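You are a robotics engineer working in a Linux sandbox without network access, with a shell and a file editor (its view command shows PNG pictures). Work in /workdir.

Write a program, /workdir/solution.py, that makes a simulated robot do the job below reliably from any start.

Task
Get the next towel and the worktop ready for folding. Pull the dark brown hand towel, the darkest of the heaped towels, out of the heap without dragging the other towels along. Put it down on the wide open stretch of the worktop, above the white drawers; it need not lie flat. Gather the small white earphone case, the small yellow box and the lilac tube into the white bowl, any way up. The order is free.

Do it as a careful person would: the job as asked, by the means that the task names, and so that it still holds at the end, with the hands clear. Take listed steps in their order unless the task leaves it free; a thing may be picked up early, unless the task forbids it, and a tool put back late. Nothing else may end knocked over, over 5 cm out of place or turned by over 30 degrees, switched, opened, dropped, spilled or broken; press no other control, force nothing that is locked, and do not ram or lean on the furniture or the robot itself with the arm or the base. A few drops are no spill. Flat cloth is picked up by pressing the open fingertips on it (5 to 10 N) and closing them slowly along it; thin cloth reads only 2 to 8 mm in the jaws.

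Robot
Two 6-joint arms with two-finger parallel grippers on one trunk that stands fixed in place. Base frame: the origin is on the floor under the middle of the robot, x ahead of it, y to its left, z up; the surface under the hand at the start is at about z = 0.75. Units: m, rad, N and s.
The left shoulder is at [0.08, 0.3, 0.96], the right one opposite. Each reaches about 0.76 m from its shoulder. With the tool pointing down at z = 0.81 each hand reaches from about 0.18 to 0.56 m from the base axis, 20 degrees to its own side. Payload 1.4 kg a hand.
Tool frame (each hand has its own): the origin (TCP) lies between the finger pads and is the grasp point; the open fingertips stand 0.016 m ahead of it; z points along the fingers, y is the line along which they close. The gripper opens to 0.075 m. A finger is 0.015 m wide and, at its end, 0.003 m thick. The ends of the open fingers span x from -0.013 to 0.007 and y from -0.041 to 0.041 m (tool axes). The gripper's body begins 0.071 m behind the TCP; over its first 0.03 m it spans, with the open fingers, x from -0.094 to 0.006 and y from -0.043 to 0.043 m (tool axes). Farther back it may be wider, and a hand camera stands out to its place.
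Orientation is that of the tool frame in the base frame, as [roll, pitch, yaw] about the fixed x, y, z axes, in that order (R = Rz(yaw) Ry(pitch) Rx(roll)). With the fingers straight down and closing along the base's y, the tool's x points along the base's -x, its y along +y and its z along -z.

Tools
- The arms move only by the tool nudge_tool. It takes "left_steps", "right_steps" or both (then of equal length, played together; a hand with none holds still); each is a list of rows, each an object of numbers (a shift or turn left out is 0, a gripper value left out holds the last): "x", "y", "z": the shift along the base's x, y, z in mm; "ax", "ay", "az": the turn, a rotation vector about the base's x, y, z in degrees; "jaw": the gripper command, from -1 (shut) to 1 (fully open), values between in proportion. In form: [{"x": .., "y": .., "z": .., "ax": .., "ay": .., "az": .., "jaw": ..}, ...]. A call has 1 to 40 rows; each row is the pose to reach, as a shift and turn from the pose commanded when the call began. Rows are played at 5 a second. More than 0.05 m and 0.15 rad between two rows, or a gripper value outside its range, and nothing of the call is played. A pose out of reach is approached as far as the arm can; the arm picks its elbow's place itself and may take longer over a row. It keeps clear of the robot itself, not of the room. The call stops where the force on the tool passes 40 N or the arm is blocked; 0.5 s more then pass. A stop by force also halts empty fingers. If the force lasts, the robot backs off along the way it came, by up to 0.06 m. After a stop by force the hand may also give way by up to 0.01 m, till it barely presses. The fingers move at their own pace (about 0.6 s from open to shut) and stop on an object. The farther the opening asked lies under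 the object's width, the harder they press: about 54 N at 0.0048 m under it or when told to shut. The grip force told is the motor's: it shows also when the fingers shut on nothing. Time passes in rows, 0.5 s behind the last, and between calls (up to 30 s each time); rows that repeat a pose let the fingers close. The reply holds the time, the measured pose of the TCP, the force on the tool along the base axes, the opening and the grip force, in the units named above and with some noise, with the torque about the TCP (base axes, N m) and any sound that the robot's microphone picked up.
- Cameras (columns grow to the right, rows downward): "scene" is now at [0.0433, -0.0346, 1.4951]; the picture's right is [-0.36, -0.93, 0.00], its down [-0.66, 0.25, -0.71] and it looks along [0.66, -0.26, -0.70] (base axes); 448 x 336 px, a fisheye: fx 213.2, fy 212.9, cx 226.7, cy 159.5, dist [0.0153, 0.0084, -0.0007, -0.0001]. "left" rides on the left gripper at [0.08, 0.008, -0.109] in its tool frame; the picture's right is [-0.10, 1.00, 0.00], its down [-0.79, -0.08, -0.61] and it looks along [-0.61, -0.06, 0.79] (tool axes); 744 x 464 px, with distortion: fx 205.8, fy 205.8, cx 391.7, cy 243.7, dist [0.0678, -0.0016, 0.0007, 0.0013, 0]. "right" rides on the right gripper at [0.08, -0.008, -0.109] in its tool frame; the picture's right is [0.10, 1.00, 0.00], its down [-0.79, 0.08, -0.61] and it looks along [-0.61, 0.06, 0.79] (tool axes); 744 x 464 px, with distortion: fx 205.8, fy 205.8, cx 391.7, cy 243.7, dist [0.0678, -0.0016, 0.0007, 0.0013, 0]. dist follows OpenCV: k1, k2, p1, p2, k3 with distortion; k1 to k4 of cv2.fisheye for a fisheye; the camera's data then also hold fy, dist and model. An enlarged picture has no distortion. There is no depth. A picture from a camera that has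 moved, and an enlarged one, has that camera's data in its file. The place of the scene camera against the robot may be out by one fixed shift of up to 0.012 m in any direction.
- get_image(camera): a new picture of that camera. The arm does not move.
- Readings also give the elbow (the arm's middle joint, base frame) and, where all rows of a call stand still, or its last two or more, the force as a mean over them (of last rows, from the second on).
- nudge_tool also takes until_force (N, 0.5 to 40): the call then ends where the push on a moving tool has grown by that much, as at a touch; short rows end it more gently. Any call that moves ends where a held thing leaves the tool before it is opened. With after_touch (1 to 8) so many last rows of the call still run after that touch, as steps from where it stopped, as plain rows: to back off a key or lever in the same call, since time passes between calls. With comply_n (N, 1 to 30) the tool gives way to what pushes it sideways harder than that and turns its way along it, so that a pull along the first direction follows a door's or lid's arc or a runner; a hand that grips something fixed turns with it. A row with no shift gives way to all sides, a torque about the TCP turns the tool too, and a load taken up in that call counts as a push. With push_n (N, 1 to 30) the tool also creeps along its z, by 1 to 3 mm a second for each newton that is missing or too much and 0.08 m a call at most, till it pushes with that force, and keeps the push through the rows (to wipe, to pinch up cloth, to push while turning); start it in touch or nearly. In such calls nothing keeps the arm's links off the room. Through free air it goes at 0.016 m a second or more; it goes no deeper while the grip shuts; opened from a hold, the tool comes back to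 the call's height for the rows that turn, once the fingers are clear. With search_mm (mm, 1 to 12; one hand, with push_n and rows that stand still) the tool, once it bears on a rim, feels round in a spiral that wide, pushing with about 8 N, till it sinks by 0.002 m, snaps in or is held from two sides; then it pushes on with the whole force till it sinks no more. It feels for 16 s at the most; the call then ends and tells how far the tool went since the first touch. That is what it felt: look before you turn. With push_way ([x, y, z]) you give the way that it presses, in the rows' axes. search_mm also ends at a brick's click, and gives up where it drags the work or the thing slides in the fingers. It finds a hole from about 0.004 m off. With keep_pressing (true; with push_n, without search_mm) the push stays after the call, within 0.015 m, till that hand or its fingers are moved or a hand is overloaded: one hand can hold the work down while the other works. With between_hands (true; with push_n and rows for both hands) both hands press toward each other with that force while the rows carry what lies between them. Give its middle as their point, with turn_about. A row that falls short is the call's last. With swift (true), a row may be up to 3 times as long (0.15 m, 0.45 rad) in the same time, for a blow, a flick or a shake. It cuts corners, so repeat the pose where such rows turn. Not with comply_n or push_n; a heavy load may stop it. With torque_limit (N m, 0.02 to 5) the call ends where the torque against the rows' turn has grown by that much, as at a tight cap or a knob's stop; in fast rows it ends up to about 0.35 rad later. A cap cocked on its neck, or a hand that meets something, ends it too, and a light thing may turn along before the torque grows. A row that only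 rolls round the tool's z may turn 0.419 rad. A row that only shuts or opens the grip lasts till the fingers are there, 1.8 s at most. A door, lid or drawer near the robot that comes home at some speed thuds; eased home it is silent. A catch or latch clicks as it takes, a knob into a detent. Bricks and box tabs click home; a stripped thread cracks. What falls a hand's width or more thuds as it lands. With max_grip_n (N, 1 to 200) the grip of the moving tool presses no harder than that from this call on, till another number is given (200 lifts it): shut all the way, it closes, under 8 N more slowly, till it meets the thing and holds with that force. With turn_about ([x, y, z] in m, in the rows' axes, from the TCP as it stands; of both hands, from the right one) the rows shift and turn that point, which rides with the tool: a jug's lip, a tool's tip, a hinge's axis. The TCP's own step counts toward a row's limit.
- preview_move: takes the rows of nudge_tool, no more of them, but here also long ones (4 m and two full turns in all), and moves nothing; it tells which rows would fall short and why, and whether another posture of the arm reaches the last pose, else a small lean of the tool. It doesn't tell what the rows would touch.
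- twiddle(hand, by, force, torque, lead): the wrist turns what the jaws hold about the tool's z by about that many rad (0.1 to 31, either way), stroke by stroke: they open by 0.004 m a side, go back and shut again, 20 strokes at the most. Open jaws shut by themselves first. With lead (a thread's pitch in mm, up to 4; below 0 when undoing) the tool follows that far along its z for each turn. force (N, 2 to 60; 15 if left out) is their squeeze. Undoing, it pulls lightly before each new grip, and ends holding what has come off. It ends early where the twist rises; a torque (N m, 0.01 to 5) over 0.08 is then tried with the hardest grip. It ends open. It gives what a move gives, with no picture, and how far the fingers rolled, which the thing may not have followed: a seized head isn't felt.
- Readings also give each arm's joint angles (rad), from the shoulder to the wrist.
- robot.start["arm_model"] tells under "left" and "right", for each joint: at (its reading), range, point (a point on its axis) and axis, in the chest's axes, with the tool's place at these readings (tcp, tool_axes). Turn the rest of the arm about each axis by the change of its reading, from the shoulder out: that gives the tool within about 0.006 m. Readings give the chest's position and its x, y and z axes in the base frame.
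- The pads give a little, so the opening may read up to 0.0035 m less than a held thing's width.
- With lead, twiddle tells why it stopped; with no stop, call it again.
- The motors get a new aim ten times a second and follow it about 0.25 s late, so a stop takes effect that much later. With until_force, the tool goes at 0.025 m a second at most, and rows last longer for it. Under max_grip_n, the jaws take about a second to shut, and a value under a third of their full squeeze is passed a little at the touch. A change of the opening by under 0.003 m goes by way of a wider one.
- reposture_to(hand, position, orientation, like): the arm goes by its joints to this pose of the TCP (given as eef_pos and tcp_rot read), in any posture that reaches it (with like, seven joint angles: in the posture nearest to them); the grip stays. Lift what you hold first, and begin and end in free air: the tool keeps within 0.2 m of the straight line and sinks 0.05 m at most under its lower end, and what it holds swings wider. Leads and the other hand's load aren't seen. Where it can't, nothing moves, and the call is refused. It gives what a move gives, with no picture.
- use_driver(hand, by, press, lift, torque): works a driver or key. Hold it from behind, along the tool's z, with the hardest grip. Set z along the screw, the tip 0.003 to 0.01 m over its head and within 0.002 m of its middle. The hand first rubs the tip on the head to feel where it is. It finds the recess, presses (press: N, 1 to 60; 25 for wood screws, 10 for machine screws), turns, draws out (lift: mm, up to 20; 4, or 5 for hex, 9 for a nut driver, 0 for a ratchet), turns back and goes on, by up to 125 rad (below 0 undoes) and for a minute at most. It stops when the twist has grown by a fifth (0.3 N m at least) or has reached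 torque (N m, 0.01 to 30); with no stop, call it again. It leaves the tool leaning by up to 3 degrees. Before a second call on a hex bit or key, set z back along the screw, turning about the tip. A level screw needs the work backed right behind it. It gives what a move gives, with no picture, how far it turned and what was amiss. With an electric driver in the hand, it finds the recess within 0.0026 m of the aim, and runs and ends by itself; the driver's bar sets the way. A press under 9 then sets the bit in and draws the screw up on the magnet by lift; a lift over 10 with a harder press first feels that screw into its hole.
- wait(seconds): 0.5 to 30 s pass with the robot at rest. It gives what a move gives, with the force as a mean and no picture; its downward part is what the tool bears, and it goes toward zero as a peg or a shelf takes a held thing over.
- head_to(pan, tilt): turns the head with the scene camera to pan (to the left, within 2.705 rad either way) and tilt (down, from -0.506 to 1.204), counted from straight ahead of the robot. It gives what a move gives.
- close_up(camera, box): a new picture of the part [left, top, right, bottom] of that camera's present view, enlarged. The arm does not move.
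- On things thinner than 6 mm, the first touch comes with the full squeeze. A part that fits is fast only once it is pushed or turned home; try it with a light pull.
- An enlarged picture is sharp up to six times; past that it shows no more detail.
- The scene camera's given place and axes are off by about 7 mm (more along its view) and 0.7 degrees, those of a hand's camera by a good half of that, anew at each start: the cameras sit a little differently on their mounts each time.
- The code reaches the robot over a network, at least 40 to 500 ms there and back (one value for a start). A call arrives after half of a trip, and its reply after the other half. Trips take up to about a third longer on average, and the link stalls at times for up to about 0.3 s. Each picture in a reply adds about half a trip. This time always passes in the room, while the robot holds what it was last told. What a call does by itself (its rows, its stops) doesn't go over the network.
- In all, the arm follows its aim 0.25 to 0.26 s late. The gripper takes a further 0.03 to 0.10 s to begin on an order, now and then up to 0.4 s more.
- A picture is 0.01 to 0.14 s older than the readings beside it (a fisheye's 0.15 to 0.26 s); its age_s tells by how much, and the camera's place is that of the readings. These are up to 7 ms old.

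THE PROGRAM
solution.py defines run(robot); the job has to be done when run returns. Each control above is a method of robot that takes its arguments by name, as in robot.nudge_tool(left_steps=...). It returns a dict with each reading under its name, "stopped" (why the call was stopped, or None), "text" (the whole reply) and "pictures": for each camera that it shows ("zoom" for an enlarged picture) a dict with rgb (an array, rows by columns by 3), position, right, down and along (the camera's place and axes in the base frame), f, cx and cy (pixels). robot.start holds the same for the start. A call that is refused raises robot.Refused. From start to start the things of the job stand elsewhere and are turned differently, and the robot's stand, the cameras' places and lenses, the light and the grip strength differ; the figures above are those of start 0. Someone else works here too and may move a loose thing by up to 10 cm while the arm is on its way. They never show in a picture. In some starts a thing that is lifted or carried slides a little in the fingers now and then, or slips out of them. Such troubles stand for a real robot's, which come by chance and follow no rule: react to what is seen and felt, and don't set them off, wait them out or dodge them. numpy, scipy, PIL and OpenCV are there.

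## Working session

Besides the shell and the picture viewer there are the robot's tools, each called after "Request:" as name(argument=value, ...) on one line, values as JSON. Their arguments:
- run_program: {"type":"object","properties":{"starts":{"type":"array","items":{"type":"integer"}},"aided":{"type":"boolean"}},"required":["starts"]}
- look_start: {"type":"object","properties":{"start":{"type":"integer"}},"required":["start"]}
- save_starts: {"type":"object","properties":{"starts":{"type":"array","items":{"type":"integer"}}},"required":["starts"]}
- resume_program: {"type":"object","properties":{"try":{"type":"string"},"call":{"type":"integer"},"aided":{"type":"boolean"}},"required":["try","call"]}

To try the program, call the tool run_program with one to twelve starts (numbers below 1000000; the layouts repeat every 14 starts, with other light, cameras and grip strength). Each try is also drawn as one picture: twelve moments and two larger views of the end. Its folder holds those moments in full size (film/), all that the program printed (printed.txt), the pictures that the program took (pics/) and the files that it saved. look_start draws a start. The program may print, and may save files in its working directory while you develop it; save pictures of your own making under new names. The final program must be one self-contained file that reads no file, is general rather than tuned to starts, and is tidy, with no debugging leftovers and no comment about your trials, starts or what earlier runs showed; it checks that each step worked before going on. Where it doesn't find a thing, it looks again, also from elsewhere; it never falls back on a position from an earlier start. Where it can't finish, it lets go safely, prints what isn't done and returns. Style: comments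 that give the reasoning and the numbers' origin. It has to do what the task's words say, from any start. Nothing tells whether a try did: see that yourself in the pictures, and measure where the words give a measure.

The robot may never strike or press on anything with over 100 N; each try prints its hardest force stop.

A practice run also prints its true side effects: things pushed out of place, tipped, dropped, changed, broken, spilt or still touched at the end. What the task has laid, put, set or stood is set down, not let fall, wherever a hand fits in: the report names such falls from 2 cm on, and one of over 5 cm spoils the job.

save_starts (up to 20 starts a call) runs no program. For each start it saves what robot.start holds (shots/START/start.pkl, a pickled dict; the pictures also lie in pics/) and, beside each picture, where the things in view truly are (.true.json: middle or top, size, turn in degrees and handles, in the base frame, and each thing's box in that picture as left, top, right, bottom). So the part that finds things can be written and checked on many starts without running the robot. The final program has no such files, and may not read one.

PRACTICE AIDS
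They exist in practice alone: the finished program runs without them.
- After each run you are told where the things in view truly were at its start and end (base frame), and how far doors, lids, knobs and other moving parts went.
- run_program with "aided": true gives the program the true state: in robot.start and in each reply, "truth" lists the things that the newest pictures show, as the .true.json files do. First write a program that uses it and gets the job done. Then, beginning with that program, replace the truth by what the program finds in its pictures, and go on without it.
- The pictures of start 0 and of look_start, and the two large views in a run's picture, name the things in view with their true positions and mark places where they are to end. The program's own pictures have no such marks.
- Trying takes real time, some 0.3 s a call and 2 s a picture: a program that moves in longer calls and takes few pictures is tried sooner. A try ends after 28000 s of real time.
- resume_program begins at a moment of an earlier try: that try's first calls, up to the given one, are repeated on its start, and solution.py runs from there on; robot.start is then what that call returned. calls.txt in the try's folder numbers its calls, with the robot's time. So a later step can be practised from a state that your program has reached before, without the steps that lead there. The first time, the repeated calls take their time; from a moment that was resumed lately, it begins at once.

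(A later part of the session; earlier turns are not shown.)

View /workdir/runs/015_start1003/film.png

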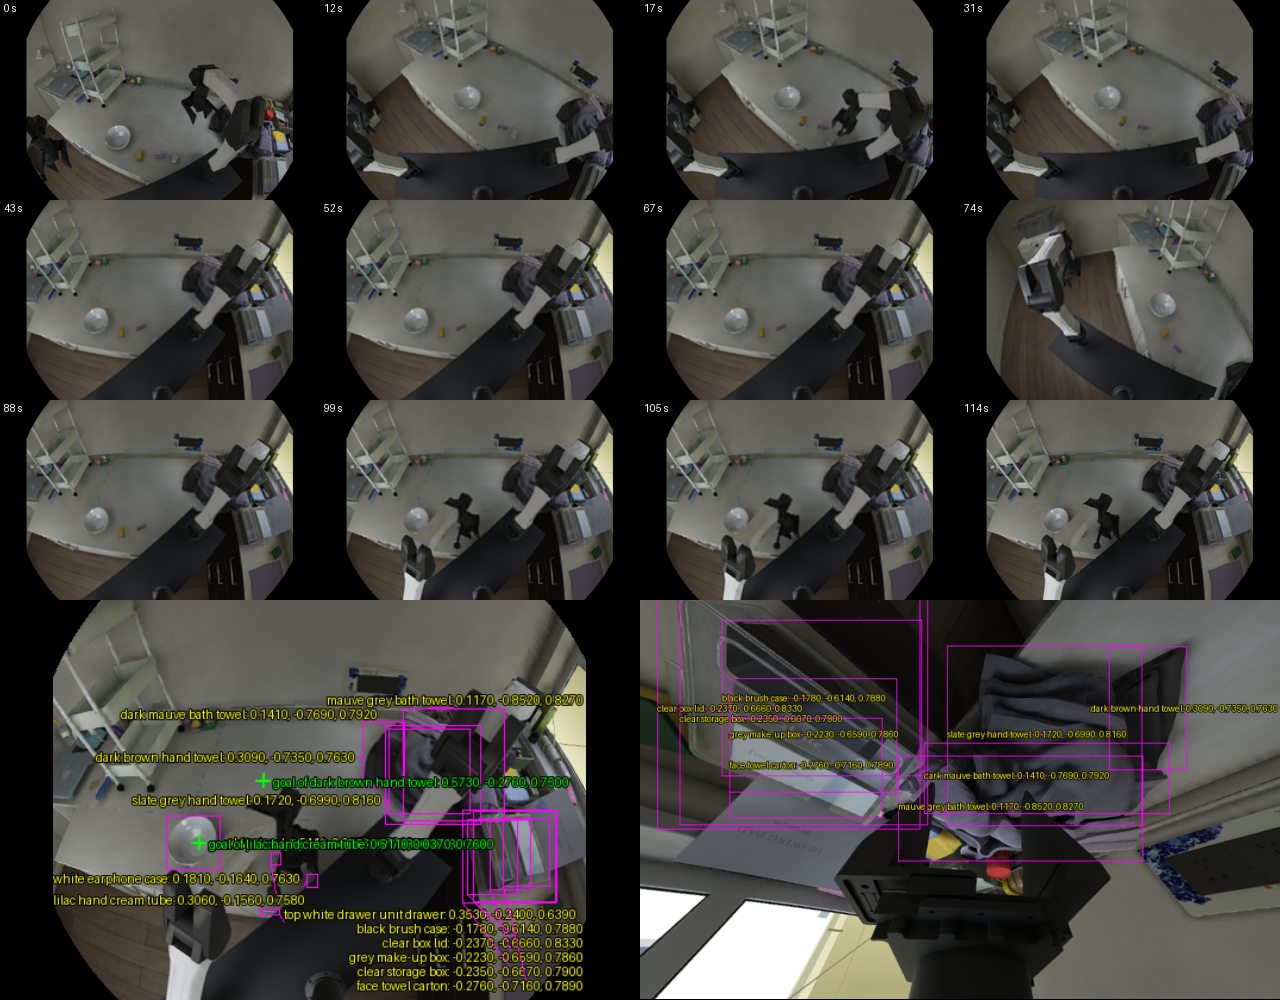

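```bash
cd /workdir && ls && cat build.sh && cat src/10_head.py && cat src/30_arm.py
```

```text
__pycache__
build.sh
dev
pics
runs
shots
solution.py
src
src_012
start0
view
#!/bin/bash
# usage: build.sh final | debug [NO_TOWEL=1] [NO_THINGS=1]
cd /workdir
cat src/10_head.py src/20_see.py src/30_arm.py src/40_plan.py src/50_job.py > solution.py
if [ "$1" != final ]; then cat src/90_debug.py >> solution.py; echo "NO_TOWEL=NO_THINGS=0" >> solution.py; for a in "${@:2}"; do echo "$a" >> solution.py; done; fi
python3 -m py_compile solution.py && wc -l solution.py
"""Clear the worktop into the white bowl, then lay the dark brown towel on it.

The small things go first, because they lie where the towel is to go.  The head
camera finds everything roughly; the hand camera then aims the fingers, since
the hand truly sits up to 6 degrees off its readings.  Units: m, rad, N.
"""
from collections import namedtuple
from itertools import product

import cv2
import numpy as np
from scipy import ndimage
from scipy.spatial.transform import Rotation

TABLE = 0.75                                  # height of the worktop (given)
UP = np.array([0.0, 0.0, 1.0])

# Length, width and height as the things lie.  "corner" rounds the outline; by "margin"
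# the length and width look smaller in pictures (rounded edges, the tube's white cap).
Kind = namedtuple("Kind", "name length width height corner margin")
CASE = Kind("white earphone case", 0.052, 0.031, 0.027, 0.007, (0.002, 0.003))
BOX = Kind("yellow box", 0.060, 0.028, 0.026, 0.001, (0, 0))
TUBE = Kind("lilac tube", 0.075, 0.021, 0.016, 0.004, (0.009, 0))
KINDS = (CASE, BOX, TUBE)                     # the thin tube last: it can lie on the others

# The bowl: radius of the rim and of the flat floor, their heights over the worktop.
RIM_RADIUS, RIM_HEIGHT = 0.085, 0.061
FLOOR_RADIUS, FLOOR_HEIGHT = 0.036, 0.007

# Something seen: its middle (x, y), the heading of its length, the quality of the match.
Seen = namedtuple("Seen", "xy yaw score")
# The bowl also has the height at which it seems to stand and the tilt that it seems to have.
Bowl = namedtuple("Bowl", "xy foot tilt score")


class Trouble(Exception):
    """A step could not be done; the message says why."""


def rot(axes, angles):
    """Rotation matrices for turns about the named axes, each carried by the one before."""
    angles = np.stack(np.broadcast_arrays(*angles), -1).astype(float)
    flat = Rotation.from_euler(axes, angles.reshape(-1, len(axes))).as_matrix()
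    return flat.reshape(angles.shape[:-1] + (3, 3))


def turn_between(first, second):
    """The rotation vector, in base axes, that takes one orientation to another."""
    return Rotation.from_matrix(second @ first.T).as_rotvec()


def turned(points, yaw):
    """Points of the plane turned about the origin."""
    return points @ np.array([direction(yaw), direction(yaw + np.pi / 2)])


def direction(angle):
    return np.stack([np.cos(angle), np.sin(angle)], -1)


def heading(vector):
    return np.arctan2(vector[..., 1], vector[..., 0])


def half_turn(angle):
    """An angle between two lines (not arrows), within 90 degrees either way."""
    return (angle + np.pi / 2) % np.pi - np.pi / 2


def at(xy, z):
    """Points of the plane raised to a height."""
    xy = np.asarray(xy, float)
    return np.concatenate([xy, np.broadcast_to(z, xy.shape[:-1])[..., None]], -1)


def length(vector):
    return np.linalg.norm(vector, axis=-1)


def best_of(candidates):
    return max(candidates, key=lambda seen: seen.score, default=None)


# ------------------------------------------------------------------ the arms

# Link lengths and joint ranges are those of robot.start["arm_model"].
SHOULDER = {"left": np.array([0.06, 0.3, 0.96]), "right": np.array([0.06, -0.3, 0.96])}
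HIP, UPPER_ARM, WRIST = 0.02, 0.264, 0.074
FOREARM, FOREARM_BEND = np.hypot(0.245, 0.06), np.arctan2(0.06, 0.245)
TCP_OFFSET = np.array([0.044, 0.0, 0.1663])   # from the wrist's middle, in tool axes
TOOL_AXES = np.array([[0.0, 0, 1], [0, 1, 0], [-1, 0, 0]])
# The elbow is kept 0.2 rad short of straight, where the arm sags and wanders.
LOWEST = np.array([-2.58, -1.535, FOREARM_BEND + 0.2, -1.535, -1.535, -2.059])
HIGHEST = np.array([2.58, 2.059, 3.054, 1.535, 1.535, 2.059])
FULL_OPENING = 0.075
ROW_TURN = 0.12                               # a fifth under the 0.15 rad allowed to a row

Pose = namedtuple("Pose", "xyz axes")


def raised(pose, height):
    return Pose(pose.xyz + height * UP, pose.axes)


def backed_off(pose, distance):
    return Pose(pose.xyz - distance * pose.axes[:, 2], pose.axes)


def landing(pose):
    """The last 3 cm down to a pose, 5 mm to a row: at 25 mm a second a touch is no knock."""
    return [raised(pose, height) for height in np.linspace(0.03, 0, 7)]


def aimed(yaw, pitch=0.0, roll=0.0):
    """Tool axes with the fingers down and closing across the heading `yaw`.

    pitch swings the fingertips toward that heading, roll to its left.
    """
    return rot("ZYX", (yaw, -pitch, roll)) @ np.diag([-1.0, 1.0, -1.0])


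def forward(side, joints):
    """The tool's pose at these joint angles."""
    swing, lift, elbow, pitch, yaw, roll = np.moveaxis(joints, -1, 0)
    fore = lift + elbow - FOREARM_BEND
    slope = lift + elbow + pitch - np.pi / 2
    out = HIP + UPPER_ARM * np.sin(lift) + FOREARM * np.sin(fore) + WRIST * np.cos(slope)
    high = UPPER_ARM * np.cos(lift) + FOREARM * np.cos(fore) - WRIST * np.sin(slope)
    axes = rot("Z", (swing,)) @ rot("YZX", (slope, yaw, roll)) @ TOOL_AXES
    wrist = at(direction(swing) * out[..., None], high)
    return Pose(SHOULDER[side] + wrist + axes @ TCP_OFFSET, axes)


def inverse(side, xyz, axes):
    """The joint angles for tool poses, elbow up, and their least distance from a joint's limit."""
    wrist = xyz - axes @ TCP_OFFSET - SHOULDER[side]
    swing = heading(wrist)
    local = rot("Z", (-swing,)) @ axes @ TOOL_AXES.T
    slope = np.arctan2(-local[..., 2, 0], local[..., 0, 0])
    yaw = np.arcsin(np.clip(local[..., 1, 0], -1, 1))
    roll = np.arctan2(-local[..., 1, 2], local[..., 1, 1])
    out = length(wrist[..., :2]) - HIP - WRIST * np.cos(slope)
    high = wrist[..., 2] + WRIST * np.sin(slope)
    bend = np.arccos(np.clip((out ** 2 + high ** 2 - UPPER_ARM ** 2 - FOREARM ** 2)
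                             / (2 * UPPER_ARM * FOREARM), -1, 1))
    lift = (np.arctan2(out, high)
            - np.arctan2(FOREARM * np.sin(bend), UPPER_ARM + FOREARM * np.cos(bend)))
    elbow = bend + FOREARM_BEND
    joints = np.stack([swing, lift, elbow, slope - lift - elbow + np.pi / 2, yaw, roll], -1)
    return joints, np.minimum(joints - LOWEST, HIGHEST - joints).min(-1)


def from_shoulder(side, xy):
    """Distance and heading of a place from an arm's first axis."""
    way = xy - SHOULDER[side][:2]
    return length(way), heading(way)


def reach_out(side, distance, yaw, z, least=0.0):
    """The pose at that distance, heading and height with the least pitch the arm allows."""
    xyz = at(SHOULDER[side][:2] + distance * direction(yaw), z)
    choices = aimed(yaw, np.arange(least, 2.0, 0.05))
    able = inverse(side, xyz, choices)[1] > 0.1
    return Pose(xyz, choices[able.argmax()]) if able.any() else None


class Arm:
    """One arm.  Rows count from the robot's last command, so that is kept here as `aim`."""

    def __init__(self, robot, side):
        self.robot, self.side, self.readings = robot, side, robot.start
        self.aim = self.pose()
        self.parked = False

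    def pose(self):
        return Pose(np.array(self.readings[self.side + "_eef_pos"]),
                    Rotation.from_euler("xyz", self.readings[self.side + "_tcp_rot"]).as_matrix())

    def off_aim(self):
        return length(self.pose().xyz - self.aim.xyz)

    def opening(self):
        return self.readings[self.side + "_width"]

    def look(self):
        return self.robot.get_image(camera=self.side)["pictures"][self.side]

    def nudge(self, rows, **options):
        self.readings = self.robot.nudge_tool(**{self.side + "_steps": rows}, **options)

    def set_jaws(self, *openings, **options):
        self.nudge([{"jaw": 2 * opening / FULL_OPENING - 1} for opening in openings], **options)

    def row_to(self, pose):
        shift = 1000 * (pose.xyz - self.aim.xyz)
        turn = np.degrees(turn_between(self.aim.axes, pose.axes))
        return dict(zip(("x", "y", "z", "ax", "ay", "az"), shift.tolist() + turn.tolist()))

    def play(self, poses):
        """Run through poses, 20 to a call, so that no row turns over 180 degrees from the first."""
        self.parked = False
        for first in range(0, len(poses), 20):
            part = poses[first:first + 20]
            rows = [self.row_to(pose) for pose in part]
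            try:
                # A row out of reach ends a call without a word, and only the preview
                # tells that from the sag of the soft joints.
                preview = self.robot.preview_move(**{self.side + "_steps": rows})
                self.nudge(rows)
                self.aim = part[-1]
                if self.readings["stopped"]:
                    raise Trouble(self.readings["stopped"])
                if f"{self.side} hand would fall short" in preview and self.off_aim() > 0.02:
                    raise Trouble(f"the {self.side} arm fell short")
            except (Trouble, self.robot.Refused) as trouble:
                self.readings = self.robot.wait(seconds=1)      # emptied jaws run shut
                self.aim = self.pose()
                raise Trouble(trouble)

    def line(self, *goals, step=0.03):
        """Move straight from goal to goal."""
        poses, last = [], self.aim
        for goal in goals:
            shift, turn = goal.xyz - last.xyz, turn_between(last.axes, goal.axes)
            count = int(max(length(shift) / step, length(turn) / ROW_TURN)) + 1
            for share in np.arange(1, count + 1) / count:
                axes = Rotation.from_rotvec(share * turn).as_matrix() @ last.axes
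                poses.append(Pose(last.xyz + share * shift, axes))
            last = goal
        self.play(poses)

    def swing(self, *goals, step=0.04):
        """Move from goal to goal joint by joint, which stays in reach, and never dip between."""
        poses, last = [], self.aim
        for goal in goals:
            ends = [inverse(self.side, *end)[0] for end in (last, goal)]
            xyz, axes = forward(self.side, np.linspace(*ends, 400))
            xyz[0], axes[0] = last
            xyz[:, 2] = np.maximum(xyz[:, 2], min(last.xyz[2], goal.xyz[2]))
            turns = Rotation.from_matrix(axes[1:] @ axes[:-1].transpose(0, 2, 1)).magnitude()
            shifts = length(np.diff(xyz, axis=0))
            effort = np.cumsum(np.maximum(shifts / step, turns / ROW_TURN)) + 1e-9      # in rows
            count = int(effort[-1]) + 1
            marks = np.searchsorted(effort, effort[-1] * np.arange(1, count) / count) + 1
            poses += [Pose(xyz[mark], axes[mark]) for mark in marks] + [goal]
            last = goal
        self.play(poses)

    def trim(self):
        """In free air: count from where the hand is, so that the next move makes up for its sag.

        Up to 5 mm and 0.04 rad are the joints' friction, which changes with each move.
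        """
        xyz, axes = self.pose()
        self.aim = Pose(xyz if self.off_aim() > 0.005 else self.aim.xyz,
                        axes if length(turn_between(axes, self.aim.axes)) > 0.04 else self.aim.axes)

    def rise(self):
        """Go straight up, if need be, till the fingers are 60 mm over the bowl's rim."""
        if self.aim.xyz[2] < 0.87:
            inward = -0.02 * direction(from_shoulder(self.side, self.aim.xyz[:2])[1])
            self.line(Pose(at(self.aim.xyz[:2] + inward, 0.89), self.aim.axes))

    def park(self):
        """Hold the hand high at the robot's side, out of the head camera's view of the worktop."""
        if not self.parked:
            self.rise()
            distance, yaw = (0.3, -1.65) if self.side == "right" else (0.23, 0.7)
            self.swing(reach_out(self.side, distance, yaw, 1.02))
            self.parked = True
```

```bash
cd /workdir && cat src/40_plan.py && cat src/90_debug.py
```

```text
# ------------------------------------------------------------------ grasps and releases

Block = namedtuple("Block", "kind xy yaw top")           # a thing in the way of the fingers
Grasp = namedtuple("Grasp", "pose yaw shape opening cost")   # shape: the Kind, turned as held
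Release = namedtuple("Release", "hover pose block")

HOVER = 0.12          # from this height the hand camera sees 12 cm all round the thing
CLOSE = 0.055         # the lowest look with the fingertips still well over the things
BOWL_HOVER = 0.89     # TCP height at which a held thing clears the rim by 4 cm or more


def hand_points(opening):
    """Points on the fingers, the body and the camera, in tool axes; the first four are the tips."""
    # z, the x of the finger's slanted edge and its thickness: given at both ends, taken
    # as even between them.
    sections = ((0.016, -0.013, 0.003), (-0.005, -0.022, 0.009), (-0.026, -0.036, 0.015),
                (-0.048, -0.055, 0.021), (-0.071, -0.094, 0.028))
    half = [(x, opening / 2 + thick, z) for z, edge, thick in sections for x in (edge, 0.007)]
    half += [(0.007, 0.043, -0.1), (0.06, 0.03, -0.118), (0.1, 0.03, -0.09), (0.115, 0.03, -0.115)]
    return np.array([(x, side * y, z) for x, y, z in half for side in (1, -1)])


def underside(kind):
    """A grid of points on the face that a thing lies on, its length along x."""
    return np.array(list(product(np.linspace(-0.45, 0.45, 5) * kind.length,
                                 np.linspace(-0.45, 0.45, 3) * kind.width)))


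def ground(xy, bowl, blocks, margin):
    """The height of what stands at these places, everything widened by a margin."""
    off_middle = length(xy - bowl.xy)
    up_the_wall = np.clip((off_middle + margin - FLOOR_RADIUS) / (RIM_RADIUS - FLOOR_RADIUS), 0, 1)
    # The wall curves up from the flat floor; the power is read off pictures of the bowl.
    shell = FLOOR_HEIGHT + (RIM_HEIGHT - FLOOR_HEIGHT) * up_the_wall ** 1.5
    height = np.where(off_middle < RIM_RADIUS + margin + 0.003, shell, 0)
    for kind, middle, yaw, top in blocks:
        local = np.abs(turned(xy - middle, -yaw)) - margin
        over = (local[..., 0] < kind.length / 2) & (local[..., 1] < kind.width / 2)
        height = np.maximum(height, top * over)
    return height


def resting_in(bowl, kind, seen):
    """The Block for a thing seen on the bowl's floor, its place counted from the bowl's middle."""
    foot = ground(seen.xy + turned(underside(kind), seen.yaw), bowl, [], 0).mean()
    return Block(kind, seen.xy - bowl.xy, seen.yaw, foot + kind.height)


def bowl_pitch(side, bowl):
    """By how much that hand must lean to reach into the bowl; infinite if it cannot."""
    distance, yaw = from_shoulder(side, bowl.xy)
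    pose = reach_out(side, distance - 0.01, yaw, TABLE + 0.03)
    pitch = np.arccos(min(1, -pose.axes[2, 2])) if pose else np.inf
    return pitch if pitch < 1.1 else np.inf


def against_robot(points):
    """How far points reach into the room that the arms keep round the chest and shoulders.

    The figures are where preview_move stops the hand, rounded outward.
    """
    x, y, z = np.moveaxis(points, -1, 0)
    chest = np.minimum(0.17 - x, 0.872 - z)
    shoulder = np.minimum(0.07 - np.hypot(x - 0.06, np.abs(y) - 0.3), 1.05 - z)
    return np.maximum(np.maximum(chest, shoulder).max(-1), 0)


def plan_grasp(side, kind, seen, bowl, blocks, present=None):
    """That hand's best way to take a thing, across its width or else end to end; or None.

    Pitch keeps the pads flat on the thing and is even wanted where the hand must lean
    at the bowl, so that the thing arrives about level.  Roll makes one finger miss the
    thing's foot and is used only for reach or room.
    """
    flip, pitch, roll = np.radians(list(product((0, 180), range(-40, 31, 10), range(-30, 31, 6)))).T
    lean = bowl_pitch(side, bowl)
    awkward = (0.7 * lean + 0.6 * np.abs(pitch - min(0.6 * lean, 0.35))
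               + 0.05 / kind.height * np.abs(roll))
    ways = ((kind, 0.0, 0.0), (kind._replace(length=kind.width, width=kind.length), np.pi / 2, 0.3))
    # Room on each side of the thing: 17 mm if there is space, as the aim may be 8 mm off.
    rooms = ((0.017, 0.0), (0.011, 0.15), (0.007, 0.4))
    found = []
    for (shape, turn, bulk), (room, worry) in product(ways, rooms):
        opening, yaw = shape.width + 2 * room, seen.yaw + turn + flip
        if opening > FULL_OPENING:
            continue
        axes = aimed(yaw, pitch, roll)
        points = hand_points(opening) @ axes.transpose(0, 2, 1)
        # The fingertips, not the TCP, must come down evenly on both sides.
        across = direction(yaw + np.pi / 2)
        aside = (points[:, :4, :2].mean(1) * across).sum(1, keepdims=True) * across
        xyz = at(seen.xy - aside, TABLE - points[:, :4, 2].min(1))
        points += xyz[:, None]
        clash = (TABLE + ground(points[..., :2], bowl, blocks, 0.007) - points[..., 2]).max(1)
        squeeze = np.maximum(against_robot(points), against_robot(points + HOVER * UP))
        joints, spare = inverse(side, xyz, axes)
        spare = np.minimum(spare, inverse(side, xyz + HOVER * UP, axes)[1])
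        # Costs are weighed as radians of lean; touching a neighbour or the robot costs most.
        cost = (awkward + bulk + worry + 60 * np.maximum(clash, 0) + 100 * squeeze
                + 0.1 * np.abs(joints[:, 5]) + 2 * np.maximum(0.15 - spare, 0))
        if present is not None:     # a change of plan costs a new look
            cost += 0.8 * Rotation.from_matrix(axes @ present.T).magnitude()
        cost[(spare < 0.03) | (squeeze > 0.015)] = np.inf
        i = cost.argmin()
        found.append(Grasp(Pose(xyz[i], axes[i]), yaw[i], shape, opening, cost[i]))
    best = min(found, key=lambda grasp: grasp.cost)
    return best if best.cost < np.inf else None


def plan_release(side, kind, held, bowl, blocks, present=None):
    """Where in the bowl a held thing comes to rest with the least fall, or None.

    `held` is its underside in tool axes.  Each pose is lowered till the thing or the hand
    meets the bowl or its contents; the gap then left under the thing is the fall.
    """
    # What lies in the bowl may be 3 mm from where it was seen.
    blocks = [block._replace(kind=block.kind._replace(length=block.kind.length + 0.006,
                                                      width=block.kind.width + 0.006))
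              for block in blocks]
    _, outward = from_shoulder(side, bowl.xy)
    turn, pitch, along, across = np.array(list(product(
        np.radians(range(-60, 61, 15)), np.radians(range(0, 61, 4)),
        (-0.03, -0.02, -0.01, 0, 0.01), np.arange(-0.045, 0.046, 0.005)))).T
    yaw = outward + turn
    axes = aimed(yaw, pitch)
    thing = held @ axes.transpose(0, 2, 1)
    hand = hand_points(kind.width + 0.008) @ axes.transpose(0, 2, 1)
    middle = (bowl.xy + direction(yaw) * along[:, None]
              + direction(yaw + np.pi / 2) * across[:, None])
    xy = middle - thing[..., :2].mean(1)
    under = ground(xy[:, None] + thing[..., :2], bowl, blocks, 0) - thing[..., 2]
    tips = ground(xy[:, None] + hand[:, :8, :2], bowl, blocks, 0) - hand[:, :8, 2]
    rest = ground(xy[:, None] + hand[:, 8:, :2], bowl, blocks, 0.01) - hand[:, 8:, 2] + 0.005
    high = np.max([under.max(1), tips.max(1), rest.max(1)], axis=0)
    fall = high - under.mean(1)
    bottom = high + thing[..., 2].mean(1)
    # Costs are weighed as metres of fall: low, level, near the middle and well under the
    # rim is best, and then a hand that need not lean or turn.
    cost = (fall + 0.3 * bottom + 0.3 * np.ptp(thing[..., 2], axis=1)
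            + 0.6 * np.maximum(np.hypot(along, across) - 0.025, 0)
            + 2 * np.maximum(bottom + kind.height - (RIM_HEIGHT - 0.009), 0)
            + 0.012 * pitch + 0.004 * np.abs(turn))
    if not blocks:
        # The first thing leaves half of the floor to the second, and points away from the
        # robot's middle, so that either hand can lay the second alongside it.
        cost += 0.6 * np.abs(np.abs(across) - 0.02) + 0.025 * np.abs(yaw - heading(bowl.xy))
    elif len(blocks) == 1:      # alongside, it matters least where along its length it is held
        cost += 0.012 * np.abs(half_turn(yaw - blocks[0].yaw))
    if present is not None:
        cost += 0.03 * Rotation.from_matrix(axes @ present.T).magnitude()
    # 3 mm too low, so that the thing is sure to bear on something; that is about 1 N.
    xyz = at(xy, bowl.foot + high - 0.003)
    # The way in slants a little, as the arm reaches less far higher up.
    hover = at(xy - 0.025 * direction(yaw), BOWL_HOVER + bowl.foot - TABLE)
    spare = np.minimum(inverse(side, xyz, axes)[1], inverse(side, hover, axes)[1])
    cost += 0.05 * np.maximum(0.2 - spare, 0)
    cost[spare < 0.03] = np.inf
    i = cost.argmin()
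    if cost[i] == np.inf:
        return None
    block = Block(kind, middle[i] - bowl.xy, yaw[i], bottom[i] - fall[i] / 2 + kind.height)
    return Release(Pose(hover[i], axes[i]), Pose(xyz[i], axes[i]), block)




# ================================================================== development logging
import time as _time
_LOG = open("log.txt", "w")
_T0 = _time.time()
np.set_printoptions(precision=3, suppress=True, linewidth=200)
_STATE = {"truth": {}, "t": 0}
def _log(*a):
    print(f"[{_STATE['t']:6.1f} r{_time.time()-_T0:5.0f}]", *a, file=_LOG, flush=True)
def _fmt(v):
    if isinstance(v, Kind): return v.name.split()[-1]
    if isinstance(v, Arm): return v.side
    if isinstance(v, Pose):
        z = v.axes[:, 2]; return f"P({v.xyz} lean {np.degrees(np.arccos(np.clip(-z[2],-1,1))):.0f} hd {np.degrees(np.arctan2(-v.axes[0,1], v.axes[1,1])):.0f})"
    if isinstance(v, dict): return "pic" if "rgb" in v else "dict"
    if isinstance(v, tuple): return "(" + ", ".join(map(_fmt, v)) + ")"
    if isinstance(v, list): return "[" + ", ".join(map(_fmt, v)) + "]"
    if isinstance(v, (float, np.floating)): return f"{v:.3f}"
    if isinstance(v, np.ndarray): return str(v) if v.size < 5 else "arr"
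    if isinstance(v, Job): return ""
    return str(v)
def _wrap(owner, name):
    f = owner[name] if isinstance(owner, dict) else getattr(owner, name)
    def g(*a, **k):
        r = f(*a, **k); _log(name, *[_fmt(x) for x in a], "->", _fmt(r)); return r
    if isinstance(owner, dict): owner[name] = g
    else: setattr(owner, name, g)
for _n in ("find_thing", "find_bowl", "find_hem", "plan_grasp", "plan_release"): _wrap(globals(), _n)
for _n in ("choose_spot", "towel_lies_at", "straddle", "search"): _wrap(Job, _n)
class _Spy:
    def __init__(s, r): s._r = r; s.start = r.start; s.Refused = r.Refused; s.n = 0
    def __getattr__(s, name):
        def f(**k):
            try: rep = getattr(s._r, name)(**k); s.n += 1
            except BaseException as e:
                _log("EXCEPTION", name, type(e), isinstance(e, s.Refused), e); raise
            _STATE["t"] = rep.get("time_s", _STATE["t"])
            if name == "nudge_tool":
                h = "left" if "left_steps" in k else "right"
                _log(f"#{s.n}", h, len(k[h + "_steps"]), "rows at", np.array(rep[h + "_eef_pos"]), "w", rep[h + "_width"], "g", rep[h + "_finger_force"], "F", rep[h + "_ft_force"], rep["stopped"] or "", rep.get("sound") or "")
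            elif name == "preview_move":
                if "short" in rep["text"]: _log(f"#{s.n}", "PREVIEW", rep["text"])
            else:
                _log(f"#{s.n}", name, k)
            for t in rep.get("truth", []):
                if any(w in t["name"] for w in ("earphone", "yellow pl", "lilac hand", "white bowl", "towel")) and "centre" in t:
                    old = _STATE["truth"].get(t["name"])
                    if old is None or np.linalg.norm(np.array(old) - t["centre"]) > 0.003:
                        _log("      TRUTH", t["name"], t["centre"], "yaw", t.get("yaw"), "tilt", t.get("tilt")); _STATE["truth"][t["name"]] = t["centre"]
            return rep
        return f
_run = run
def run(robot):
    if NO_TOWEL:
        Job.move_towel = lambda self: (self.find_towel(), self.choose_spot("right"))
    if NO_THINGS:
        Job.gather = Job.survey
    _run(_Spy(robot))
```

```bash
cd /workdir && cat src/50_job.py
```

```text
# ------------------------------------------------------------------ the job

FRONT, FRONT_RADIUS = np.array([0.35, 0.0]), 0.5      # all that either hand can reach ahead
THING_VIEWS = ((-0.1, 0.95), (0.55, 0.95), (-0.75, 0.95))            # pan and tilt of the head
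TOWEL_VIEWS = ((-0.75, 0.85), (-0.1, 0.85), (-1.3, 0.85), (0.55, 0.85))
WORKTOP_VIEW = (-0.3, 0.9)
ZOOM = [117, 50, 337, 270]    # the middle of the head picture, 60 degrees wide and twice as sharp


class Job:
    def __init__(self, robot):
        self.robot = robot
        self.arms = {side: Arm(robot, side) for side in ("right", "left")}
        self.bowl = None
        self.lying = {}           # kind: Seen, for what lies on the worktop
        self.last_seen = {}       # kind: the place where it was last seen or held
        self.stowed = {}          # kind: Block, for what is in the bowl, from the bowl's middle
        self.failures = []        # (kind, side) of each attempt that failed
        self.towel_done = False

    def park(self, but=None):
        for arm in self.arms.values():
            if arm is not but:
                arm.park()

    def head_picture(self, view, box=ZOOM):
        self.robot.head_to(pan=view[0], tilt=view[1])
        if box is None:
            return self.robot.get_image(camera="scene")["pictures"]["scene"]
        return self.robot.close_up(camera="scene", box=box)["pictures"]["zoom"]

    # -------------------------------------------------------------- the small things

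    def survey(self):
        """Find the bowl and what lies beside it, turning the head while something is missing."""
        self.park()
        self.lying, bowl, pics = {}, None, []
        for view in THING_VIEWS:
            pics.append(self.head_picture(view))
            bowl = bowl or find_bowl(pics[-1], FRONT, FRONT_RADIUS)
            while bowl and pics:
                pic = pics.pop()
                self.bowl = bowl
                for kind in [kind for kind in KINDS if kind not in self.lying]:
                    if seen := find_thing(pic, kind, FRONT, FRONT_RADIUS, bowl):
                        self.stowed.pop(kind, None)
                        self.lying[kind], self.last_seen[kind] = seen, seen.xy
            if bowl and len(self.lying) + len(self.stowed) == len(KINDS):
                return
        if not bowl:
            raise Trouble("the bowl is not to be seen")

    def search(self, kind):
        """Look with a hand camera where the head cannot: in and round the bowl, under the chest."""
        places = [(self.last_seen[kind], 0.13)] if kind in self.last_seen else []
        places += [(self.bowl.xy, 0.22)] + [(np.array([0.25, y]), 0.22) for y in (-0.3, 0.0, 0.3)]
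        for place, radius in places:
            arm = min(self.arms.values(), key=lambda arm: from_shoulder(arm.side, place)[0])
            # From 0.3 m ahead of the robot the camera sees under the edge of the chest.
            distance, yaw = from_shoulder(arm.side, np.maximum(place, (0.3, -1)))
            self.park(but=arm)
            arm.set_jaws(FULL_OPENING)
            arm.swing(reach_out(arm.side, min(distance, 0.58), yaw, 0.93))
            pic = arm.look()
            if seen := find_thing(pic, kind, place, radius, self.bowl):
                self.lying[kind] = seen
                return
            if length(place - self.bowl.xy) < 0.1:
                if seen := find_thing(pic, kind, self.bowl.xy, 0.07, self.bowl, inside=True):
                    self.stowed[kind] = resting_in(self.bowl, kind, seen)
                    return
        raise Trouble(f"the {kind.name} is not to be seen")

    def grasp_for(self, arm, kind, present=None):
        blocks = [Block(other, seen.xy, seen.yaw, other.height)
                  for other, seen in self.lying.items() if other is not kind]
        return plan_grasp(arm.side, kind, self.lying[kind], self.bowl, blocks, present)

    def choose_arm(self, kind):
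        """The hand with the easier grasp; one that has failed or must first come counts less."""
        options = []
        for side, arm in self.arms.items():
            if grasp := self.grasp_for(arm, kind):
                # The hand may find the thing 3 cm farther out than the head did, and from
                # 0.55 m on it has to lean more for each centimetre.
                stretch = 8 * max(0, from_shoulder(side, self.lying[kind].xy)[0] - 0.52)
                failed = self.failures.count((kind, side))
                options.append((grasp.cost + stretch + 0.1 * arm.parked + 0.3 * failed, side))
        if not options:
            raise Trouble(f"no hand can take the {kind.name} to the bowl")
        return self.arms[min(options)[1]]

    def straddle(self, arm, kind):
        """Come down with the open fingers on both sides of a thing, looking at each stage.

        Each look corrects the aim.  A correction larger than the camera's own error at that
        height means that the thing has been moved, and the hand starts again from above.
        """
        errors = (0.03, 0.013)      # of the aim before the look from HOVER and from CLOSE
        stage, present, opening, misses = 0, None, None, 0
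        for _ in range(10):
            grasp = self.grasp_for(arm, kind, present)
            if grasp is None:
                raise Trouble(f"the {kind.name} lies out of the {arm.side} hand's reach")
            if stage == 2 and length(turn_between(present, grasp.pose.axes)) > 0.3:
                stage = 1
            if stage == 0:
                arm.rise()
            if grasp.opening != opening:
                opening = grasp.opening
                arm.set_jaws(opening)
            if stage == 0:
                arm.swing(raised(grasp.pose, HOVER))
            elif stage == 1:
                arm.line(raised(grasp.pose, CLOSE), step=0.015)
            else:
                arm.line(raised(grasp.pose, CLOSE), *landing(grasp.pose), step=0.015)
            present, pic = grasp.pose.axes, arm.look()
            before = self.lying[kind]
            seen = (find_thing(pic, kind, before.xy, 0.13, self.bowl) if stage == 0 else
                    find_thing(pic, kind, before.xy, 0.04))
            if seen:
                self.lying[kind], self.last_seen[kind] = seen, seen.xy
            elif stage == 0:
                raise Trouble(f"the {kind.name} is not under the hand")
            if stage == 2:
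                # The fingers may hide the thing here; then the grip itself will tell.
                off = self.lying[kind].xy - before.xy + (grasp.pose.xyz - arm.pose().xyz)[:2]
                along, across = turned(off, -grasp.yaw)
                room = (opening - grasp.shape.width) / 2
                if abs(along) < grasp.shape.length / 4 and abs(across) < room + 0.003:
                    return grasp, along
                stage = 0
                continue
            arm.trim()
            if stage == 0:
                self.update_neighbours(pic, kind)
            # If it shows from above but twice not from lower down, it is hidden, not gone.
            misses += not seen
            shift = length(seen.xy - before.xy) if seen else np.inf if misses < 2 else 0
            stage = stage + 1 if shift < errors[stage] else stage if shift < 0.03 else 0
        raise Trouble(f"the {kind.name} does not lie still")

    def update_neighbours(self, pic, kind):
        """The hand camera also tells best where the things next to the fingers lie."""
        for other, before in self.lying.items():
            if other is not kind and length(before.xy - self.lying[kind].xy) < 0.12:
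                self.lying[other] = find_thing(pic, other, before.xy, 0.04, self.bowl) or before

    @staticmethod
    def holds(arm, shape):
        """The pads give by 3.5 mm, and a thing that lies on its side is up to 5 mm narrower."""
        return shape.height - 0.006 < arm.opening() < shape.width + 0.008

    def check_hold(self, arm, shape):
        if not self.holds(arm, shape):
            raise Trouble("it is not in the fingers")

    def hover_over_bowl(self, arm, shape, held, contents):
        """Bring a held thing over the bowl until a look from there agrees with the plan."""
        bowl, present, settled = self.bowl._replace(foot=TABLE), None, False
        for attempt in range(6):
            blocks = [block._replace(xy=bowl.xy + block.xy) for block in contents]
            release = plan_release(arm.side, shape, held, bowl, blocks, present)
            if release is None:
                raise Trouble(f"the bowl is out of the {arm.side} hand's reach")
            if settled:
                return release
            arm.swing(release.hover, step=0.03)
            self.check_hold(arm, shape)
            arm.trim()
            present = release.pose.axes
            seen = find_bowl(arm.look(), bowl.xy, 0.12, pivot=arm.pose().xyz)
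            if seen:
                settled = length(seen.xy - bowl.xy) < 0.03
                # The fitted height is uncertain by as much as it is large, so half is taken.
                bowl = seen._replace(foot=TABLE + np.clip((seen.foot - TABLE) / 2, -0.003, 0.01))
            else:
                # Without the hand camera, two agreeing looks by the head must do.
                seen = find_bowl(self.head_picture(THING_VIEWS[0]), FRONT, FRONT_RADIUS)
                settled = bool(seen and attempt and length(seen.xy - bowl.xy) < 0.015)
                bowl = seen._replace(foot=TABLE) if seen else bowl
            if length(bowl.xy - self.bowl.xy) > 0.035:
                self.bowl = bowl
        raise Trouble("the bowl is not to be seen under the hand")

    def lower_into_bowl(self, arm, shape, held):
        """Lower a held thing till it bears on something, and elsewhere if that is too high."""
        contents = list(self.stowed.values())
        for attempts_left in (2, 1, 0):
            release = self.hover_over_bowl(arm, shape, held, contents)
            arm.line(release.hover, *landing(release.pose), step=0.02)
            self.check_hold(arm, shape)
            # The soft arm stays about 8 mm over its aim even where all is as planned.
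            early = max(0, arm.pose().xyz[2] - release.pose.xyz[2] - 0.008)
            top = release.block.top + early
            if top - shape.height / 2 < RIM_HEIGHT - 0.005 or not attempts_left:
                return release._replace(block=release.block._replace(top=top))
            contents.append(release.block._replace(top=top - shape.height))
            arm.line(release.hover, step=0.02)

    def look_into_bowl(self, arm, latest):
        """See that the latest thing has stayed in, and where things have slid to, for the next."""
        pic, pivot = arm.look(), arm.pose().xyz
        bowl = find_bowl(pic, self.bowl.xy, 0.12, pivot)
        if bowl is None:
            return                                  # the head's last survey will tell
        pic = levelled(pic, bowl, pivot)
        for kind in list(self.stowed):
            seen = find_thing(pic, kind, bowl.xy, 0.05, bowl, inside=True)
            # A poorer match than this means that it leans; then the plan is the better guess.
            if seen and seen.score > 0.78:
                self.stowed[kind] = resting_in(bowl, kind, seen)
            elif kind is latest and not seen and find_thing(pic, kind, bowl.xy, 0.2, bowl):
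                del self.stowed[kind]
                raise Trouble("it lies beside the bowl")

    def stow(self, arm, kind):
        """Take one thing from the worktop and set it down in the bowl."""
        self.park(but=arm)
        grasp, along = self.straddle(arm, kind)
        # 20 N holds these light things well and dents neither the card box nor the tube.
        arm.set_jaws(0, 0, 0, max_grip_n=20)
        try:
            self.check_hold(arm, grasp.shape)
            xyz, axes = arm.pose()
            foot = at(xyz[:2] + turned(underside(grasp.shape) + (along, 0), grasp.yaw), TABLE)
            del self.lying[kind]
            arm.line(Pose(at(arm.aim.xyz[:2], BOWL_HOVER - 0.015), arm.aim.axes), step=0.02)
            self.check_hold(arm, grasp.shape)
            release = self.lower_into_bowl(arm, grasp.shape, (foot - xyz) @ axes)
        except Trouble:
            self.put_back(arm, grasp)
            raise
        finally:
            self.last_seen[kind] = arm.pose().xyz[:2]
        arm.set_jaws(min(arm.opening() + 0.01, FULL_OPENING))
        self.stowed[kind] = release.block
        arm.line(release.hover, step=0.02)
        self.look_into_bowl(arm, kind)

    def put_back(self, arm, grasp):
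        """Let go safely: what is still in the fingers goes back to where it lay."""
        if self.holds(arm, grasp.shape) and length(arm.aim.xyz - grasp.pose.xyz) > 0.03:
            arm.rise()
            arm.swing(raised(grasp.pose, HOVER), step=0.03)
            arm.line(*landing(grasp.pose), step=0.015)
        if arm.opening() > 0.005:
            arm.set_jaws(min(arm.opening() + 0.02, FULL_OPENING))

    def gather(self):
        """Put all the small things into the bowl; after any mishap, look at everything anew."""
        while True:
            self.survey()
            todo = [kind for kind in KINDS if kind not in self.stowed
                    and sum(failed is kind for failed, _ in self.failures) < 5]
            if not todo:
                return
            for kind in todo:
                arm = None
                try:
                    if kind not in self.lying:
                        self.search(kind)
                    if kind in self.lying:
                        arm = self.choose_arm(kind)
                        self.stow(arm, kind)
                except Trouble as trouble:
                    print(f"{kind.name}: {trouble}")
                    self.failures.append((kind, arm and arm.side))
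                    break

    # -------------------------------------------------------------- the towel

    def find_towel(self):
        """The best place to pinch the brown towel; the head turns on till it sees a good one."""
        self.park()
        found = []
        for view in TOWEL_VIEWS:
            pic = self.head_picture(view)
            hem = find_hem(pic, 0.55 * direction(view[0]), 0.4)
            if hem and min(from_shoulder(side, hem.xy)[0] for side in SHOULDER) < 0.68:
                found.append(hem)
                if hem.score > 3:       # all brown, straight, near a corner and clear of the others
                    break
        if not found:
            raise Trouble("the brown towel is not to be seen")
        return best_of(found)

    def choose_spot(self, side):
        """The middle of the open stretch, or the nearest roomy place that the hand reaches."""
        pic = self.head_picture(WORKTOP_VIEW, box=None)
        plan, room = open_worktop(pic, np.array([0.5, 0.0]), 0.9)
        if self.bowl:           # white on light grey, it may not show as an obstacle
            room = np.minimum(room, np.maximum(length(plan.xy - self.bowl.xy) - RIM_RADIUS, 0))
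        room *= (length(plan.xy) < 0.8) & (plan.xy[..., 0] > 0.2)
        middle = plan.xy[room > 0.7 * room.max()].mean(0)
        room *= from_shoulder(side, plan.xy)[0] < 0.62
        if room.max() < 0.12:
            raise Trouble("no open stretch of worktop is within reach")
        # The heaped towel is about 0.25 m across; 0.22 m all round leaves it a good margin.
        roomy = plan.xy[room >= min(0.22, 0.9 * room.max())]
        return roomy[length(roomy - middle).argmin()]

    def pinch_pose(self, side, hem):
        """Fingers across the towel's edge, the outer one lower by the folds' 15 mm."""
        _, outward = from_shoulder(side, hem.xy)
        yaw = outward + half_turn(hem.yaw - outward)
        roll = 0.2 * np.sign(np.cos(yaw - hem.yaw))
        # Commanded 20 mm under where the tips land, the soft arm presses with about 9 N.
        xyz = at(hem.xy, TABLE + 0.006)
        # The fingers point outward by 0.2 rad, which keeps the hand's body on the near side
        # of the heap, or by as much more as the reach needs.
        leans = np.outer(np.arange(0.2, 1.0, 0.05), at(direction(outward - np.pi / 2), 0))
        axes = Rotation.from_rotvec(leans).as_matrix() @ aimed(yaw, 0, roll)
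        able = np.minimum(*(inverse(side, xyz + high * UP, axes)[1] for high in (0, 0.06))) > 0.04
        if not able.any():
            raise Trouble("the brown towel is out of reach")
        return Pose(xyz, axes[able.argmax()])

    def pinch(self, arm, hem):
        """Aim by the hand camera, press the open fingertips on the towel and close them slowly."""
        arm.set_jaws(FULL_OPENING, max_grip_n=200)
        for distance, error in ((0.17, 0.05), (0.1, 0.02)):
            for _ in range(3):
                arm.swing(backed_off(self.pinch_pose(arm.side, hem), distance))
                arm.trim()
                before, hem = hem, find_hem(arm.look(), hem.xy, error + 0.03)
                if hem is None:
                    raise Trouble("the brown towel is not under the hand")
                if length(hem.xy - before.xy) < error:
                    break
        pose = self.pinch_pose(arm.side, hem)
        arm.line(raised(pose, 0.06), raised(pose, 0.045), pose, step=0.015)
        for openings in np.linspace(0.85 * FULL_OPENING, 0, 6).reshape(2, 3):
            arm.set_jaws(*openings)
        self.check_towel(arm)

    @staticmethod
    def check_towel(arm):
        """One fold reads 5 mm in the jaws, all of them 15 mm, empty jaws nothing."""
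        if arm.opening() < 0.0015:
            raise Trouble("the towel is not in the fingers")

    def draw_out_and_lay(self, arm, spot):
        """Lift the towel straight up, carry it hanging and let it fold onto the spot.

        Pulled sideways it would take the towels that lie on it along; lifted, it lets
        them slide off.  Held by a corner it hangs by up to 0.52 m, hence the height.
        """
        distance, yaw = from_shoulder(arm.side, arm.aim.xyz[:2])
        arm.line(raised(arm.aim, 0.06), step=0.025)
        for height in (0.15, 0.24, 0.33, 0.44, 0.56):
            arm.swing(self.hang(arm, distance, yaw, height), step=0.025)
            self.check_towel(arm)
        # The lower end lands 8 cm beyond the spot and the hand ends as far short of it,
        # so that the towel sinks away from the fingers and not onto them.
        reach, yaw = from_shoulder(arm.side, spot)
        arm.swing(self.hang(arm, min(distance, reach), yaw, 0.56), step=0.03)
        self.check_towel(arm)
        arm.swing(*(self.hang(arm, reach + beyond, yaw, height) for beyond, height in
                    ((0.08, 0.36), (0.04, 0.24), (-0.02, 0.13), (-0.08, 0.04))), step=0.03)

    @staticmethod
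    def hang(arm, distance, yaw, height):
        """A pose that high over the worktop and as nearly that far out as the arm reaches."""
        distance = min(distance, 0.76 - 0.45 * height)      # high and stretched, it sags by 6 cm
        poses = (reach_out(arm.side, out, yaw, TABLE + height, least=0.25)
                 for out in np.arange(distance, 0.1, -0.01))
        return next(pose for pose in poses if pose)

    def towel_lies_at(self, spot):
        """Whether the brown towel lies round the spot, with no other towel at or on it."""
        self.park()
        plan = Plan(self.head_picture((heading(spot), 0.85)), spot, 0.45, TABLE + 0.012, 0.003)
        dark, brown, others = towel_masks(plan)
        patches, _ = ndimage.label(plan.without_specks(dark, 0.006))
        near = patches[brown & (length(plan.xy - spot) < 0.2) & (patches > 0)]
        if not near.size:
            return False
        patch = patches == np.bincount(near).argmax()
        # Folded small it covers 0.02 square metres; the heap is many times larger, and blue.
        return (patch.sum() * plan.cell ** 2 > 0.008 and others[patch].mean() < 0.2
                and length(plan.xy[patch].mean(0) - spot) < 0.16)

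    def move_towel(self):
        spot = None
        for _ in range(4):
            try:
                hem = self.find_towel()
                arm = min(self.arms.values(), key=lambda arm: from_shoulder(arm.side, hem.xy)[0])
                spot = self.choose_spot(arm.side) if spot is None else spot
                try:
                    self.pinch(arm, hem)
                    self.draw_out_and_lay(arm, spot)
                finally:
                    self.let_go_of_towel(arm)
            except Trouble as trouble:
                print(f"brown towel: {trouble}")
            self.towel_done = spot is not None and self.towel_lies_at(spot)
            if self.towel_done:
                return

    def let_go_of_towel(self, arm):
        """Open the hand, but low over the worktop if the towel still hangs from it."""
        distance, yaw = from_shoulder(arm.side, arm.aim.xyz[:2])
        try:
            if 0.0015 < arm.opening() < 0.04 and arm.aim.xyz[2] > TABLE + 0.06:
                arm.swing(self.hang(arm, distance, yaw, 0.05), step=0.03)
        finally:
            arm.set_jaws(0.05)
        if arm.aim.xyz[2] < TABLE + 0.2:
            arm.swing(self.hang(arm, distance - 0.06, yaw, 0.2), step=0.03)


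def run(robot):
    job = Job(robot)
    for step in (job.gather, job.move_towel, job.park):
        try:
            step()
        except (Trouble, robot.Refused) as trouble:
            print(f"Given up: {trouble}")
    undone = [f"the {kind.name} is not in the bowl" for kind in KINDS if kind not in job.stowed]
    undone += ["the brown towel is not on the open worktop"] * (not job.towel_done)
    print("Not done: " + "; ".join(undone) if undone else "Done.")
```

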